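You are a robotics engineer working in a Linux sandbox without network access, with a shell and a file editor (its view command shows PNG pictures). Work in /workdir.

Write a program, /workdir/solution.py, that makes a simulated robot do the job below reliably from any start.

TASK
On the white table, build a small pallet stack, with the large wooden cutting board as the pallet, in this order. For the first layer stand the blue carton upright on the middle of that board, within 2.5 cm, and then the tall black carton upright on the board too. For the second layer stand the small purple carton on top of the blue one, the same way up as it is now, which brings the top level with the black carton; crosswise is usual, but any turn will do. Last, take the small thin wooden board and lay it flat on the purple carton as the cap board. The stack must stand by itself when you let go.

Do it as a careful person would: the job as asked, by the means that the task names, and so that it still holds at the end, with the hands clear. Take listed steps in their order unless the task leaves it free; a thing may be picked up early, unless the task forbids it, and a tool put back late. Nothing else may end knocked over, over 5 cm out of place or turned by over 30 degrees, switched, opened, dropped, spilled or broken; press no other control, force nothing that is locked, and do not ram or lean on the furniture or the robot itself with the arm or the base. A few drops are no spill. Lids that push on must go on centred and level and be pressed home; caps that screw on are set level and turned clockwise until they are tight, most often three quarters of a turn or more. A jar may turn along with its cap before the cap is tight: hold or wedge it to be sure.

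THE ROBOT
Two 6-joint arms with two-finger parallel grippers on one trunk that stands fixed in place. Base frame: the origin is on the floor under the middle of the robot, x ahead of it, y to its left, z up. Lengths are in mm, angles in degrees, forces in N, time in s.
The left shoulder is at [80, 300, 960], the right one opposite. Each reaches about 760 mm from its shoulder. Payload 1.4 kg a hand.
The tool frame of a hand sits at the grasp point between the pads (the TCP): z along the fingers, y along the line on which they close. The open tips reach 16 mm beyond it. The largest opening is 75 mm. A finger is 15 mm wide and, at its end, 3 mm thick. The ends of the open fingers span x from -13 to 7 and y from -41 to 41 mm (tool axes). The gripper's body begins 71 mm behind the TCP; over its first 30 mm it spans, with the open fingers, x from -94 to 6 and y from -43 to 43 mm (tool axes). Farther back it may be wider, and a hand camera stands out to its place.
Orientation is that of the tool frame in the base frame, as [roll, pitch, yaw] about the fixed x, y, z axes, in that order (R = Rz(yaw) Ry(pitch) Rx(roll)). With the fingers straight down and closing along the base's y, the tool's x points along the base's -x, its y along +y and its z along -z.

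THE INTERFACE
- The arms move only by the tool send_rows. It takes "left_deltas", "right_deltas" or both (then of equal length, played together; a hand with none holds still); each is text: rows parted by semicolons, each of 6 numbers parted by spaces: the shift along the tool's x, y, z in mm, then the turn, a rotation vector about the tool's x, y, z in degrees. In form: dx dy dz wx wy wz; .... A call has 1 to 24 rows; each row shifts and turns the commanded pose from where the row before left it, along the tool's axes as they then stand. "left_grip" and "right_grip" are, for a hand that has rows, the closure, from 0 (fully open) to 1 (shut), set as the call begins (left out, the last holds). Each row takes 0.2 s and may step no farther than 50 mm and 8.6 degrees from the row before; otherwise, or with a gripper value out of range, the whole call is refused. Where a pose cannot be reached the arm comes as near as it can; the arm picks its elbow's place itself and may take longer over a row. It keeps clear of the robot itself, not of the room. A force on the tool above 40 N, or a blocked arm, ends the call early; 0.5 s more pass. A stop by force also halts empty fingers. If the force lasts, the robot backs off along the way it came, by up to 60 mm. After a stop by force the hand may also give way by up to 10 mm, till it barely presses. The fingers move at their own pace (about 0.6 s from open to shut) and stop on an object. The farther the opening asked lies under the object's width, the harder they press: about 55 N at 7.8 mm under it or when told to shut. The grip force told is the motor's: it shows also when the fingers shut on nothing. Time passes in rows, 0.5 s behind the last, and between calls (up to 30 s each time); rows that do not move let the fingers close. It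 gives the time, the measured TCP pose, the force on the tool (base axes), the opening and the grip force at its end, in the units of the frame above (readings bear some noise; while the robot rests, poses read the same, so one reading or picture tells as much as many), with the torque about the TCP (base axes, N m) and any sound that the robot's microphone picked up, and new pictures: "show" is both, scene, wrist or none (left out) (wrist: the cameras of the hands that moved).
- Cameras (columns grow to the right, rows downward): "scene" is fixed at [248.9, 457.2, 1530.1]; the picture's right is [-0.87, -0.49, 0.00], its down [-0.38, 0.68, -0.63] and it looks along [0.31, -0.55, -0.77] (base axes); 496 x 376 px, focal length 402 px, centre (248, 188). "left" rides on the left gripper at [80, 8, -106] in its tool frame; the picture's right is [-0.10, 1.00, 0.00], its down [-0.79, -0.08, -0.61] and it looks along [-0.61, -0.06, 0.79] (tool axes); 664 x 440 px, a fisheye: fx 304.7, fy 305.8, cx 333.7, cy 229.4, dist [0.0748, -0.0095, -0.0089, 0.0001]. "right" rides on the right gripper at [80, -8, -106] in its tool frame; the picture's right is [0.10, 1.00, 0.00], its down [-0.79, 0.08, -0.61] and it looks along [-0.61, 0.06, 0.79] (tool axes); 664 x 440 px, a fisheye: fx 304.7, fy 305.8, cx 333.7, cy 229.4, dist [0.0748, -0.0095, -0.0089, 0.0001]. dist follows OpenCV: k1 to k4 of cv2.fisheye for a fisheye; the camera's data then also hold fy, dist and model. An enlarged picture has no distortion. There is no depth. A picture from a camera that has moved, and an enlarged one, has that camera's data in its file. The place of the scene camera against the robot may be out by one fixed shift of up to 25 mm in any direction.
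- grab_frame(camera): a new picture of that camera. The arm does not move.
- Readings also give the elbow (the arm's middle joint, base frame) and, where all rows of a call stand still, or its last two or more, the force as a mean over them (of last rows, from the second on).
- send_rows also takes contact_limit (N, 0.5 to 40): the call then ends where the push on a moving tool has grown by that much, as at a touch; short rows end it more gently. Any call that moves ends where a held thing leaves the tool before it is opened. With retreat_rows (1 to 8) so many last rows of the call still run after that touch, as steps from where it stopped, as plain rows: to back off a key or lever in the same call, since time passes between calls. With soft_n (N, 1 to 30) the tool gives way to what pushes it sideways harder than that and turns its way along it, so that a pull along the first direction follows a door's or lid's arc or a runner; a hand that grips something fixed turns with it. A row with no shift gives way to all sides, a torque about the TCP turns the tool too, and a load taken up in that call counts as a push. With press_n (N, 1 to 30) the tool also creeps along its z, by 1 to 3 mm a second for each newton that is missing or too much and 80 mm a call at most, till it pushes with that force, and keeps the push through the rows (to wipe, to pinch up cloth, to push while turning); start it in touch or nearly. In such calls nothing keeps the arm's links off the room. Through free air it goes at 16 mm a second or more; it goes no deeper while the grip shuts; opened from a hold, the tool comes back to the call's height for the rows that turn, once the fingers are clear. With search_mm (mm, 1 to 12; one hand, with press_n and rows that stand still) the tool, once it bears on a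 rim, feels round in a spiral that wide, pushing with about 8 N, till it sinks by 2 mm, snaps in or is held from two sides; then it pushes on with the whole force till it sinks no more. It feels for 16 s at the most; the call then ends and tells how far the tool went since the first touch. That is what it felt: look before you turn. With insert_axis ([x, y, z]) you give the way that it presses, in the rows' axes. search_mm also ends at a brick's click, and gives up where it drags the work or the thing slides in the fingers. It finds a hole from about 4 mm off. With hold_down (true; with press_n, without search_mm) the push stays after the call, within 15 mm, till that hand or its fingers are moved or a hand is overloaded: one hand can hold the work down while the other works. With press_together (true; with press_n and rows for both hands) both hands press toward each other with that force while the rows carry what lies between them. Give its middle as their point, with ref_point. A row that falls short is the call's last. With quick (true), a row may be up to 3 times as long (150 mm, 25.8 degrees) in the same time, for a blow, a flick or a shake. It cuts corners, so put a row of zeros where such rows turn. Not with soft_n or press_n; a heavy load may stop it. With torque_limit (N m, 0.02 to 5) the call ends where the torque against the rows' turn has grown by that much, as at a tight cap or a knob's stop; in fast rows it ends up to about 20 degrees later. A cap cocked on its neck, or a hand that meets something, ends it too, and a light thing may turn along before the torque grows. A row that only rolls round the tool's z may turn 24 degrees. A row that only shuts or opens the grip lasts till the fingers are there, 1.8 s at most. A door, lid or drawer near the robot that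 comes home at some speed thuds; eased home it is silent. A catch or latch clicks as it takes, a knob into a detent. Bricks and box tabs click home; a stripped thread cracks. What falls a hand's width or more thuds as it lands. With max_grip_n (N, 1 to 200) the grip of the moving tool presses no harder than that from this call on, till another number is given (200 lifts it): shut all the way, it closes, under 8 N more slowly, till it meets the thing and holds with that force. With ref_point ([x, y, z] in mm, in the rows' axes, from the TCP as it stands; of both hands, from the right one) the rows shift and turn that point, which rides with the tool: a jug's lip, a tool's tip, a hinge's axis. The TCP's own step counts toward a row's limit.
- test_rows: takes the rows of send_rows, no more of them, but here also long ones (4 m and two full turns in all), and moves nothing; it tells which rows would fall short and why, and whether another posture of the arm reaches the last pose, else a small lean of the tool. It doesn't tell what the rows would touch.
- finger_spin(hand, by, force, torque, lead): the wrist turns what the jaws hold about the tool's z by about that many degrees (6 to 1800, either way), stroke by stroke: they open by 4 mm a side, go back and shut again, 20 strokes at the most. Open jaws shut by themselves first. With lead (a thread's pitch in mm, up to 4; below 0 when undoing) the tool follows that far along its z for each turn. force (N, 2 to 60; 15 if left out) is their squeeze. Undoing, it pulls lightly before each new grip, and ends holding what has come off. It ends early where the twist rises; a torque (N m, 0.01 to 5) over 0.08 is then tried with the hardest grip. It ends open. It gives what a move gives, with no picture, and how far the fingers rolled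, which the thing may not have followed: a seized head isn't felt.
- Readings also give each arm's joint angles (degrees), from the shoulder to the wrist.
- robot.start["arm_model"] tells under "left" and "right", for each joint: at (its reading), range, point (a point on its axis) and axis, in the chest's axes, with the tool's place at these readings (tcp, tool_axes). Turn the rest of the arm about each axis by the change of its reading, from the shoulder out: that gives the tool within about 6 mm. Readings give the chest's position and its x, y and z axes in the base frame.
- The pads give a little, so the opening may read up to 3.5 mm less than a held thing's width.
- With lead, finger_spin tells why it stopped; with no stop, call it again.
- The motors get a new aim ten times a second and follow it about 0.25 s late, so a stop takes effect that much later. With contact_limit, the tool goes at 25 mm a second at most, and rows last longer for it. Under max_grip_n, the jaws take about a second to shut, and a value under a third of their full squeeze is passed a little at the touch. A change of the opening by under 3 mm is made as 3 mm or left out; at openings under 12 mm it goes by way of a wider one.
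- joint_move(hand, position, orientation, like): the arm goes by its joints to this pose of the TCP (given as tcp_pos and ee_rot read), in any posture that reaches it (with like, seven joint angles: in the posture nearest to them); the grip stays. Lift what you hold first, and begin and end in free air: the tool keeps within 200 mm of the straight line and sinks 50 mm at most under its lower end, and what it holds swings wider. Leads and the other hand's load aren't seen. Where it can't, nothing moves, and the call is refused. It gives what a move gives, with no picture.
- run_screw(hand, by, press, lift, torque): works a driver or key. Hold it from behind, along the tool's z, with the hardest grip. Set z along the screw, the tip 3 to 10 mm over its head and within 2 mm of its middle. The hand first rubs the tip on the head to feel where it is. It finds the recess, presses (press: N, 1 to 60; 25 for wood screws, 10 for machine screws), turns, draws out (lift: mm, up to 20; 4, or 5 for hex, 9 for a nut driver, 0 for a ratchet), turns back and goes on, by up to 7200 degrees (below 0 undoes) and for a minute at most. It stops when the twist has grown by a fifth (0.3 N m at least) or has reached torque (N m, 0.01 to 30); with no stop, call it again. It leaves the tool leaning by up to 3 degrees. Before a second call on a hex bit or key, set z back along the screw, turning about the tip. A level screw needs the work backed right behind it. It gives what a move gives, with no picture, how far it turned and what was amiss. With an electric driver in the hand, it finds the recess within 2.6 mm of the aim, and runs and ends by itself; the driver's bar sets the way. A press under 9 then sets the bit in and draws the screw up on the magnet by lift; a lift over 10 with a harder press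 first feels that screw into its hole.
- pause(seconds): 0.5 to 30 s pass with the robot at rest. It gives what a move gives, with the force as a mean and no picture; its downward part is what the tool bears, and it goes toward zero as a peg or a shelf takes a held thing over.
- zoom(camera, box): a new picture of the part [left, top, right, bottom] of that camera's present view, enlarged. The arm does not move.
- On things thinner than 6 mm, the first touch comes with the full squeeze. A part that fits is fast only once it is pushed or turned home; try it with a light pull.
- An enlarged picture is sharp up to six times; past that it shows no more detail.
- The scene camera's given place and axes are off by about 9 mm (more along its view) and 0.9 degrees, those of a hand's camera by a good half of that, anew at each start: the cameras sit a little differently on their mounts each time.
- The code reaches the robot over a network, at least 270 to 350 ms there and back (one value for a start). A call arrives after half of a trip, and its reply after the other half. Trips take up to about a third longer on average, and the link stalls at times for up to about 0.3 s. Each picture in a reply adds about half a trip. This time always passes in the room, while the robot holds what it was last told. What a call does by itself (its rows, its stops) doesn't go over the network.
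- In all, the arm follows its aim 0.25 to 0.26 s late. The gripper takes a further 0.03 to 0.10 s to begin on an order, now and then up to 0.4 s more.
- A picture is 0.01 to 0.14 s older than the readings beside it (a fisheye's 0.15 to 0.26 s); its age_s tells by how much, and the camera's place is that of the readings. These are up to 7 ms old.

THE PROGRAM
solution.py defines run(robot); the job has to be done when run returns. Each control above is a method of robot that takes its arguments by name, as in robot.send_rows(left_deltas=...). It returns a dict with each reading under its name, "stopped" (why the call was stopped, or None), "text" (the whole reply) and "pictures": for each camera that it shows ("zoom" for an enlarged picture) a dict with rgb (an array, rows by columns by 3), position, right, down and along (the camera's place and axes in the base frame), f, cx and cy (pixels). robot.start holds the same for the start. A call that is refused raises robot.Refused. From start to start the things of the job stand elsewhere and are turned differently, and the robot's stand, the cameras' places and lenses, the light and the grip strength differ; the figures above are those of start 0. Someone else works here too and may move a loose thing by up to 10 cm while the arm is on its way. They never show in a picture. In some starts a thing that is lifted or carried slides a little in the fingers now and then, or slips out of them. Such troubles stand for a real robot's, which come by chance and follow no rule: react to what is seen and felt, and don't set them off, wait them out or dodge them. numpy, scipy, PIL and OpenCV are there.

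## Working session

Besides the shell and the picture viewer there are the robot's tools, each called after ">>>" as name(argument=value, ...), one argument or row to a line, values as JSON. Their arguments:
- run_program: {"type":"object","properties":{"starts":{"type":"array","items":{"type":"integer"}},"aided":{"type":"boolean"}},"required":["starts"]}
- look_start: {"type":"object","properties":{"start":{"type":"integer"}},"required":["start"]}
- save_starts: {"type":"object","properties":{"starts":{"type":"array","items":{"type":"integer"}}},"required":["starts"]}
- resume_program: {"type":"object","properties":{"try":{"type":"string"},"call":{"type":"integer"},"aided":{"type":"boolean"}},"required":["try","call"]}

Start 0 reads:
time: 0.0
left_tcp_pos: [397.5, 302.8, 885.9]
left_ee_rot: [179.7, 0.1, -180.0]
left_force: [0.0, 1.1, 0.1]
left_torque: [0.05, 0.0, 0.0]
left_opening: 74.9
left_grasp_force: 0.0
left_joint angles: [-0.3, 26.7, 0.0, 93.1, 60.1, 90.3, -0.3]
left_elbow: [198.1, 301.0, 1195.9]
right_tcp_pos: [398.3, -303.0, 884.9]
right_ee_rot: [-179.7, 0.3, 179.9]
right_force: [-0.2, -0.3, -0.2]
right_torque: [-0.04, 0.05, 0.0]
right_opening: 74.9
right_grasp_force: 0.1
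right_joint angles: [-0.3, 26.7, 0.0, 93.3, 59.7, 90.3, -0.2]
right_elbow: [199.1, -300.9, 1195.8]
chest position: [-0.1, 0.1, 959.9]
chest axes: [[1.0, 0.0, 0.0], [0.0, 1.0, 0.0], [0.0, 0.0, 1.0]]
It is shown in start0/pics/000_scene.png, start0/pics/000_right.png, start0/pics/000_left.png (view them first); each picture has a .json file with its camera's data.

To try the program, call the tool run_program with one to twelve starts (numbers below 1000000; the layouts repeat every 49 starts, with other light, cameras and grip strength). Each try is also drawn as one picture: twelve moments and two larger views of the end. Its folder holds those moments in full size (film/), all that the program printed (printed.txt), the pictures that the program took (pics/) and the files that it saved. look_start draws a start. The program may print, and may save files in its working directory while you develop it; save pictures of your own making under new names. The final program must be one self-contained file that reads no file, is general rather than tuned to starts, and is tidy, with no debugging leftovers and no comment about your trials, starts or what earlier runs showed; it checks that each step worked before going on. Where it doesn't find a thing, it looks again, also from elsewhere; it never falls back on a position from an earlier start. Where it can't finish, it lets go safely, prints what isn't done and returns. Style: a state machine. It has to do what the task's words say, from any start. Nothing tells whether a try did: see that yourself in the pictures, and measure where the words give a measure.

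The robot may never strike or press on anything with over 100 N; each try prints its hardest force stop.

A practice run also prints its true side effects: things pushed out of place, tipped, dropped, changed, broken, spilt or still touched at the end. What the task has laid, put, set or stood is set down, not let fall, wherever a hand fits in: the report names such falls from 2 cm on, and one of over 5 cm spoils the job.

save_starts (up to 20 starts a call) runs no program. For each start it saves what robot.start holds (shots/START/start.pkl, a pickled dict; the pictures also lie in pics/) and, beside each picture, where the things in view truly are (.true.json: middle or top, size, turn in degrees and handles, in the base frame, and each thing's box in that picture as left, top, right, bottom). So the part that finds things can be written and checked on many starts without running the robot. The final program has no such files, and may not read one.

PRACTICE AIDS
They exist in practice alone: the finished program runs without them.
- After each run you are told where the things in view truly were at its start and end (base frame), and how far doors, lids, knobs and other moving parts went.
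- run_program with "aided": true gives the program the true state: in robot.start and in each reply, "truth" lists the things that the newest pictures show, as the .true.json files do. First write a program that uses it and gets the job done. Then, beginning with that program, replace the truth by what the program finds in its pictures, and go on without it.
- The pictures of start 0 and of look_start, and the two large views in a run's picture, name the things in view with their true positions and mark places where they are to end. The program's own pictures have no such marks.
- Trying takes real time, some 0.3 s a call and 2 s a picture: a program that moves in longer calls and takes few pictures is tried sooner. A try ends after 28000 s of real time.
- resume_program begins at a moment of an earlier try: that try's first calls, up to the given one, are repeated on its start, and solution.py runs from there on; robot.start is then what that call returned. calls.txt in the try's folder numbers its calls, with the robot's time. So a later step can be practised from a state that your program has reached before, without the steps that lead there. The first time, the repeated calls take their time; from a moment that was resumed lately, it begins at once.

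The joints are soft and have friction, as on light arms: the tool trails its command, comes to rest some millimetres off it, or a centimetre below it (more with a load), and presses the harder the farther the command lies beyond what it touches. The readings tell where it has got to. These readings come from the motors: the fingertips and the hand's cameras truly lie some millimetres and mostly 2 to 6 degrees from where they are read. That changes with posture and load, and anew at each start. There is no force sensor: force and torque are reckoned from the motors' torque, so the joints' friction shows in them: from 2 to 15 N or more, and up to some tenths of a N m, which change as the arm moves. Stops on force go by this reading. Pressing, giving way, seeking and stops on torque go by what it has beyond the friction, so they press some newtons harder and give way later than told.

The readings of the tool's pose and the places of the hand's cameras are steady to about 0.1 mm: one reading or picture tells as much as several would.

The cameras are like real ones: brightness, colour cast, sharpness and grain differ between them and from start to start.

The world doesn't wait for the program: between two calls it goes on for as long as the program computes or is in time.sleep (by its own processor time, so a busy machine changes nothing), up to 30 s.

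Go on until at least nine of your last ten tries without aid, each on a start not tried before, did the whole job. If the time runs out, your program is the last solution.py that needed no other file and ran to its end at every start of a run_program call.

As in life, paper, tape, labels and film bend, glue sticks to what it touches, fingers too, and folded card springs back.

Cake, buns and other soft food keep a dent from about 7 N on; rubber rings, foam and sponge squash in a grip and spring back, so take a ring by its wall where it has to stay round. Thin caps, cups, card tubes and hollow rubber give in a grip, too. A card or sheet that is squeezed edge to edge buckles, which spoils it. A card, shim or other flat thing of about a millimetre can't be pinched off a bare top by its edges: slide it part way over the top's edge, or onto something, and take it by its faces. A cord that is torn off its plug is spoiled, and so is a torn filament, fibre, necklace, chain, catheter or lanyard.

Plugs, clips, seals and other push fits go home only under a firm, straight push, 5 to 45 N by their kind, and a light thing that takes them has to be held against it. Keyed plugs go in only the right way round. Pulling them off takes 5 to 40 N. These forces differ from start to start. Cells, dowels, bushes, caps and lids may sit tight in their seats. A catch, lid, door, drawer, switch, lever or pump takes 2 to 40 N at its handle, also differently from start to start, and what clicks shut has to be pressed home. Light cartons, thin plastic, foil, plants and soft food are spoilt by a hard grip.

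```bash
cd /workdir; ls -laR . | head -50; cat start0/pics/*.json; nproc; free -g; python3 -c "import cv2, numpy, scipy; print(cv2.__version__, numpy.__version__, scipy.__version__)"; python3 --version
```

```text
.:
total 16
drwxr-xr-x  4 agent agent 4096 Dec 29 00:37 .
drwxr-xr-x 22 root  root  4096 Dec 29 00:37 ..
drwxr-xr-x  2 agent agent 4096 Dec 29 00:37 pics
drwxr-xr-x  3 agent agent 4096 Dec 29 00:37 start0

./pics:
total 8
drwxr-xr-x 2 agent agent 4096 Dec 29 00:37 .
drwxr-xr-x 4 agent agent 4096 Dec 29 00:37 ..

./start0:
total 12
drwxr-xr-x 3 agent agent 4096 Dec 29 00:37 .
drwxr-xr-x 4 agent agent 4096 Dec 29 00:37 ..
drwxr-xr-x 2 agent agent 4096 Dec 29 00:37 pics

./start0/pics:
total 1076
drwxr-xr-x 2 agent agent   4096 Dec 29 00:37 .
drwxr-xr-x 3 agent agent   4096 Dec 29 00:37 ..
-rw-r--r-- 1 agent agent    273 Jan  1  1970 000_left.json
-rw-r--r-- 1 agent agent 393319 Jan  1  1970 000_left.png
-rw-r--r-- 1 agent agent    271 Jan  1  1970 000_right.json
-rw-r--r-- 1 agent agent 392214 Jan  1  1970 000_right.png
-rw-r--r-- 1 agent agent    197 Jan  1  1970 000_scene.json
-rw-r--r-- 1 agent agent 288613 Jan  1  1970 000_scene.png
{"position": [317.5, 309.9, 992.3], "right": [0.0965, 0.9953, 0.0061], "down": [0.7856, -0.0799, 0.6136], "along": [0.6112, -0.0546, -0.7896], "f": 304.7, "cx": 333.7, "cy": 229.4, "fy": 305.8, "dist": [0.0748, -0.0095, -0.0089, 0.0001], "model": "fisheye", "age_s": 0.192}{"position": [318.2, -310.0, 991.0], "right": [-0.0956, 0.9954, -0.0064], "down": [0.7836, 0.0792, 0.6163], "along": [0.614, 0.054, -0.7875], "f": 304.7, "cx": 333.7, "cy": 229.4, "fy": 305.8, "dist": [0.0748, -0.0095, -0.0089, 0.0001], "model": "fisheye", "age_s": 0.19}{"position": [248.9, 457.2, 1530.1], "right": [-0.8738, -0.4862, 0.0], "down": [-0.3757, 0.6753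, -0.6346], "along": [0.3086, -0.5546, -0.7728], "f": 401.5, "cx": 248.0, "cy": 188.0, "age_s": 0.065}2
               total        used        free      shared  buff/cache   available
Mem:               3           0           3           0           0           3
Swap:              0           0           0
4.12.0 2.3.5 1.16.1
Python 3.13.15
```

View /workdir/start0/pics/000_scene.png

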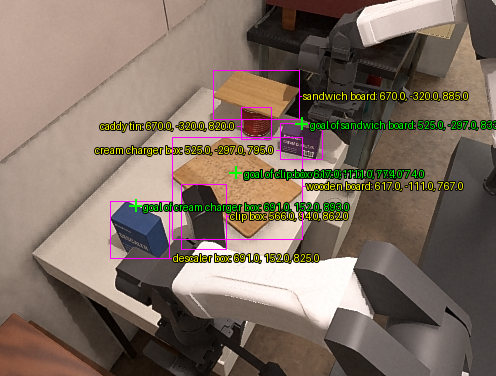

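View /workdir/start0/pics/000_right.png

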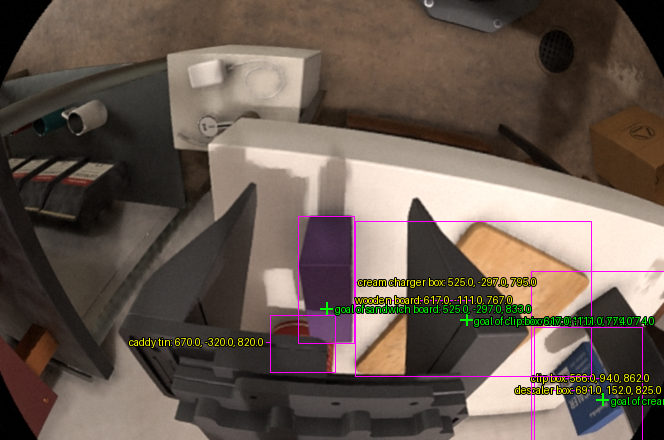

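View /workdir/start0/pics/000_left.png

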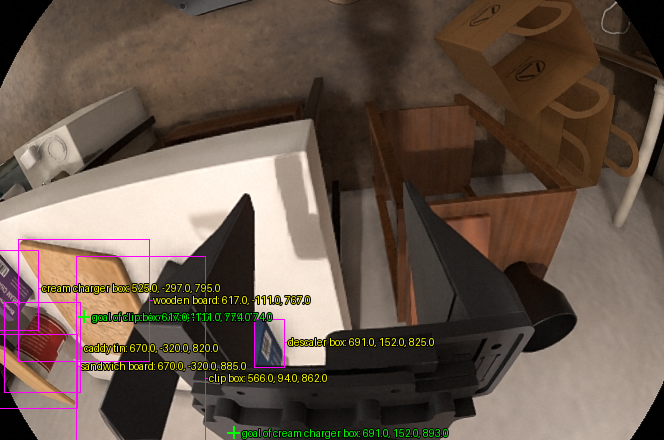

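>>> save_starts(
  starts=[0,1,2,3,4,5,6,7,8,9,10,11,12,13,14,15,16,17,18,19],
)

```text
shots/0: start.pkl, pics/000_scene.true.json, pics/000_right.true.json, pics/000_left.true.json
shots/1: start.pkl, pics/000_scene.true.json, pics/000_right.true.json, pics/000_left.true.json
shots/2: start.pkl, pics/000_scene.true.json, pics/000_right.true.json, pics/000_left.true.json
shots/3: start.pkl, pics/000_scene.true.json, pics/000_right.true.json, pics/000_left.true.json
shots/4: start.pkl, pics/000_scene.true.json, pics/000_right.true.json, pics/000_left.true.json
shots/5: start.pkl, pics/000_scene.true.json, pics/000_right.true.json, pics/000_left.true.json
shots/6: start.pkl, pics/000_scene.true.json, pics/000_right.true.json, pics/000_left.true.json
shots/7: start.pkl, pics/000_scene.true.json, pics/000_right.true.json, pics/000_left.true.json
shots/8: start.pkl, pics/000_scene.true.json, pics/000_right.true.json, pics/000_left.true.json
shots/9: start.pkl, pics/000_scene.true.json, pics/000_right.true.json, pics/000_left.true.json
shots/10: start.pkl, pics/000_scene.true.json, pics/000_right.true.json, pics/000_left.true.json
shots/11: start.pkl, pics/000_scene.true.json, pics/000_right.true.json, pics/000_left.true.json
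shots/12: start.pkl, pics/000_scene.true.json, pics/000_right.true.json, pics/000_left.true.json
shots/13: start.pkl, pics/000_scene.true.json, pics/000_right.true.json, pics/000_left.true.json
shots/14: start.pkl, pics/000_scene.true.json, pics/000_right.true.json, pics/000_left.true.json
shots/15: start.pkl, pics/000_scene.true.json, pics/000_right.true.json, pics/000_left.true.json
shots/16: start.pkl, pics/000_scene.true.json, pics/000_right.true.json, pics/000_left.true.json
shots/17: start.pkl, pics/000_scene.true.json, pics/000_right.true.json, pics/000_left.true.json
shots/18: start.pkl, pics/000_scene.true.json, pics/000_right.true.json, pics/000_left.true.json
shots/19: start.pkl, pics/000_scene.true.json, pics/000_right.true.json, pics/000_left.true.json
```

```bash
cd /workdir; ls -R shots/0; cat shots/0/pics/000_scene.true.json; echo; python3 -c "
import pickle
d=pickle.load(open('shots/0/start.pkl','rb'))
for k,v in d.items():
    if k=='pictures':
        for c,p in v.items(): print(c,{a:(b if a!='rgb' else b.shape) for a,b in p.items()})
    else: print(repr(k),v)
"
```

```text
shots/0:
pics
start.pkl

shots/0/pics:
000_left.json
000_left.png
000_left.true.json
000_right.json
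000_right.png
000_right.true.json
000_scene.json
000_scene.png
000_scene.true.json
{"time_s": 0.0, "things": [{"name": "descaler box", "centre": [691.0, 152.0, 825.0], "size": [90.0, 50.0, 130.0], "yaw": 0.0, "tilt": 0, "foot_top_z": [760.0, 890.0], "box": [110, 201, 169, 258]}, {"name": "fruit board", "top": [617.0, -111.0, 774.0], "size": [258.0, 180.0], "yaw": -15.0}, {"name": "clip box", "centre": [566.0, 94.0, 862.0], "size": [70.0, 60.0, 205.0], "yaw": 142.0, "tilt": 0, "foot_top_z": [760.0, 965.0], "box": [181, 184, 226, 249]}, {"name": "cream charger box", "centre": [525.0, -297.0, 795.0], "size": [100.0, 40.0, 70.0], "yaw": -170.0, "tilt": 0, "foot_top_z": [760.0, 830.0], "box": [280, 123, 322, 159]}, {"name": "sandwich board", "centre": [670.0, -320.0, 885.0], "size": [190.0, 132.0, 10.0], "yaw": 0.0, "tilt": 0, "foot_top_z": [880.0, 890.0], "box": [213, 70, 299, 119]}, {"name": "caddy tin", "centre": [670.0, -320.0, 820.0], "size": [84.0, 84.0, 120.0], "yaw": 0.0, "tilt": 0, "foot_top_z": [760.0, 880.0], "box": [241, 107, 271, 139]}, {"name": "wooden board", "centre": [617.0, -111.0, 767.0], "size": [280.0, 200.0, 14.0], "yaw": -15.0, "tilt": 0, "foot_top_z": [760.0, 774.0], "box": [172, 137, 302, 239]}]}
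'stopped' None
'text' time: 0.0
left_tcp_pos: [397.5, 302.8, 885.9]
left_ee_rot: [179.7, 0.1, -180.0]
left_force: [0.0, 1.1, 0.1]
left_torque: [0.05, 0.0, 0.0]
left_opening: 74.9
left_grasp_force: 0.0
left_joint angles: [-0.3, 26.7, 0.0, 93.1, 60.1, 90.3, -0.3]
left_elbow: [198.1, 301.0, 1195.9]
right_tcp_pos: [398.3, -303.0, 884.9]
right_ee_rot: [-179.7, 0.3, 179.9]
right_force: [-0.2, -0.3, -0.2]
right_torque: [-0.04, 0.05, 0.0]
right_opening: 74.9
right_grasp_force: 0.1
right_joint angles: [-0.3, 26.7, 0.0, 93.3, 59.7, 90.3, -0.2]
right_elbow: [199.1, -300.9, 1195.8]
chest position: [-0.1, 0.1, 959.9]
chest axes: [[1.0, 0.0, 0.0], [0.0, 1.0, 0.0], [0.0, 0.0, 1.0]]
'time' 0.0
'left_tcp_pos' [397.5, 302.8, 885.9]
'left_ee_rot' [179.7, 0.1, -180.0]
'left_force' [0.0, 1.1, 0.1]
'left_torque' [0.05, 0.0, 0.0]
'left_opening' 74.9
'left_grasp_force' 0.0
'left_joint angles' [-0.3, 26.7, 0.0, 93.1, 60.1, 90.3, -0.3]
'left_elbow' [198.1, 301.0, 1195.9]
'right_tcp_pos' [398.3, -303.0, 884.9]
'right_ee_rot' [-179.7, 0.3, 179.9]
'right_force' [-0.2, -0.3, -0.2]
'right_torque' [-0.04, 0.05, 0.0]
'right_opening' 74.9
'right_grasp_force' 0.1
'right_joint angles' [-0.3, 26.7, 0.0, 93.3, 59.7, 90.3, -0.2]
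'right_elbow' [199.1, -300.9, 1195.8]
'chest position' [-0.1, 0.1, 959.9]
'chest axes' [[1.0, 0.0, 0.0], [0.0, 1.0, 0.0], [0.0, 0.0, 1.0]]
scene {'position': array([ 248.9,  457.2, 1530.1]), 'right': array([-0.8738, -0.4862,  0.    ]), 'down': array([-0.3757,  0.6753, -0.6346]), 'along': array([ 0.3086, -0.5546, -0.7728]), 'f': 401.5, 'cx': 248.0, 'cy': 188.0, 'age_s': 0.065, 'rgb': (376, 496, 3)}
right {'position': array([ 318.2, -310. ,  991. ]), 'right': array([-0.0956,  0.9954, -0.0064]), 'down': array([0.7836, 0.0792, 0.6163]), 'along': array([ 0.614 ,  0.054 , -0.7875]), 'f': 304.7, 'cx': 333.7, 'cy': 229.4, 'fy': 305.8, 'dist': array([ 0.0748, -0.0095, -0.0089,  0.0001]), 'model': 'fisheye', 'age_s': 0.19, 'rgb': (440, 664, 3)}
left {'position': array([317.5, 309.9, 992.3]), 'right': array([0.0965, 0.9953, 0.0061]), 'down': array([ 0.7856, -0.0799,  0.6136]), 'along': array([ 0.6112, -0.0546, -0.7896]), 'f': 304.7, 'cx': 333.7, 'cy': 229.4, 'fy': 305.8, 'dist': array([ 0.0748, -0.0095, -0.0089,  0.0001]), 'model': 'fisheye', 'age_s': 0.192, 'rgb': (440, 664, 3)}
'arm_model' {'left': {'at': [-0.28, 26.67, 0.0, 93.11, 60.08, 90.35, -0.26], 'range': [[-148.0, 173.0], [-88.0, 118.0], [0.0, 0.0], [2.0, 175.0], [-88.0, 88.0], [2.0, 178.0], [-118.0, 118.0]], 'point': [[60.0, 300.0, -40.9], [80.0, 300.1, 0.0], [80.0, 300.1, 0.0], [198.5, 300.6, 235.9], [440.9, 301.8, 166.3], [480.6, 302.0, 92.4], [441.2, 302.1, 57.0]], 'axis': [[0.0, 0.0, -1.0], [-0.0048, 1.0, 0.0], [0.0, 0.0, 0.0], [-0.0048, 1.0, 0.0], [-0.0048, 1.0, 0.0], [1.0, 0.0048, 0.0024], [-0.0024, -0.006, 1.0]], 'slides': [False, False, False, False, False, False, False], 'tcp': [397.5, 302.8, -74.1], 'tool_axes': [[-1.0, -0.0002, -0.0024], [-0.0002, 1.0, 0.006], [0.0024, 0.006, -1.0]]}, 'right': {'at': [-0.31, 26.73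, 0.0, 93.27, 59.67, 90.32, -0.18], 'range': [[-148.0, 173.0], [-88.0, 118.0], [0.0, 0.0], [2.0, 175.0], [-88.0, 88.0], [2.0, 178.0], [-118.0, 118.0]], 'point': [[60.0, -300.0, -40.9], [80.0, -300.1, 0.0], [80.0, -300.1, 0.0], [198.7, -300.7, 235.8], [440.9, -302.1, 165.2], [480.8, -302.3, 91.5], [441.5, -302.3, 55.9]], 'axis': [[0.0, 0.0, 1.0], [0.0055, 1.0, 0.0], [0.0, 0.0, 0.0], [0.0055, 1.0, 0.0], [0.0055, 1.0, 0.0], [-1.0, 0.0055, -0.0058], [0.0057, -0.0057, -1.0]], 'slides': [False, False, False, False, False, False, False], 'tcp': [398.3, -302.9, -75.3], 'tool_axes': [[-1.0, 0.0023, -0.0058], [0.0024, 1.0, -0.0057], [0.0057, -0.0057, -1.0]]}}
```

>>> save_starts(
  starts=[20,21,22,23,24,25,26,27,28,29,30,31,32,33,34,35,36,37,38,39],
)

```text
shots/20: start.pkl, pics/000_scene.true.json, pics/000_right.true.json, pics/000_left.true.json
shots/21: start.pkl, pics/000_scene.true.json, pics/000_right.true.json, pics/000_left.true.json
shots/22: start.pkl, pics/000_scene.true.json, pics/000_right.true.json, pics/000_left.true.json
shots/23: start.pkl, pics/000_scene.true.json, pics/000_right.true.json, pics/000_left.true.json
shots/24: start.pkl, pics/000_scene.true.json, pics/000_right.true.json, pics/000_left.true.json
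shots/25: start.pkl, pics/000_scene.true.json, pics/000_right.true.json, pics/000_left.true.json
shots/26: start.pkl, pics/000_scene.true.json, pics/000_right.true.json, pics/000_left.true.json
shots/27: start.pkl, pics/000_scene.true.json, pics/000_right.true.json, pics/000_left.true.json
shots/28: start.pkl, pics/000_scene.true.json, pics/000_right.true.json, pics/000_left.true.json
shots/29: start.pkl, pics/000_scene.true.json, pics/000_right.true.json, pics/000_left.true.json
shots/30: start.pkl, pics/000_scene.true.json, pics/000_right.true.json, pics/000_left.true.json
shots/31: start.pkl, pics/000_scene.true.json, pics/000_right.true.json, pics/000_left.true.json
shots/32: start.pkl, pics/000_scene.true.json, pics/000_right.true.json, pics/000_left.true.json
shots/33: start.pkl, pics/000_scene.true.json, pics/000_right.true.json, pics/000_left.true.json
shots/34: start.pkl, pics/000_scene.true.json, pics/000_right.true.json, pics/000_left.true.json
shots/35: start.pkl, pics/000_scene.true.json, pics/000_right.true.json, pics/000_left.true.json
shots/36: start.pkl, pics/000_scene.true.json, pics/000_right.true.json, pics/000_left.true.json
shots/37: start.pkl, pics/000_scene.true.json, pics/000_right.true.json, pics/000_left.true.json
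shots/38: start.pkl, pics/000_scene.true.json, pics/000_right.true.json, pics/000_left.true.json
shots/39: start.pkl, pics/000_scene.true.json, pics/000_right.true.json, pics/000_left.true.json
```

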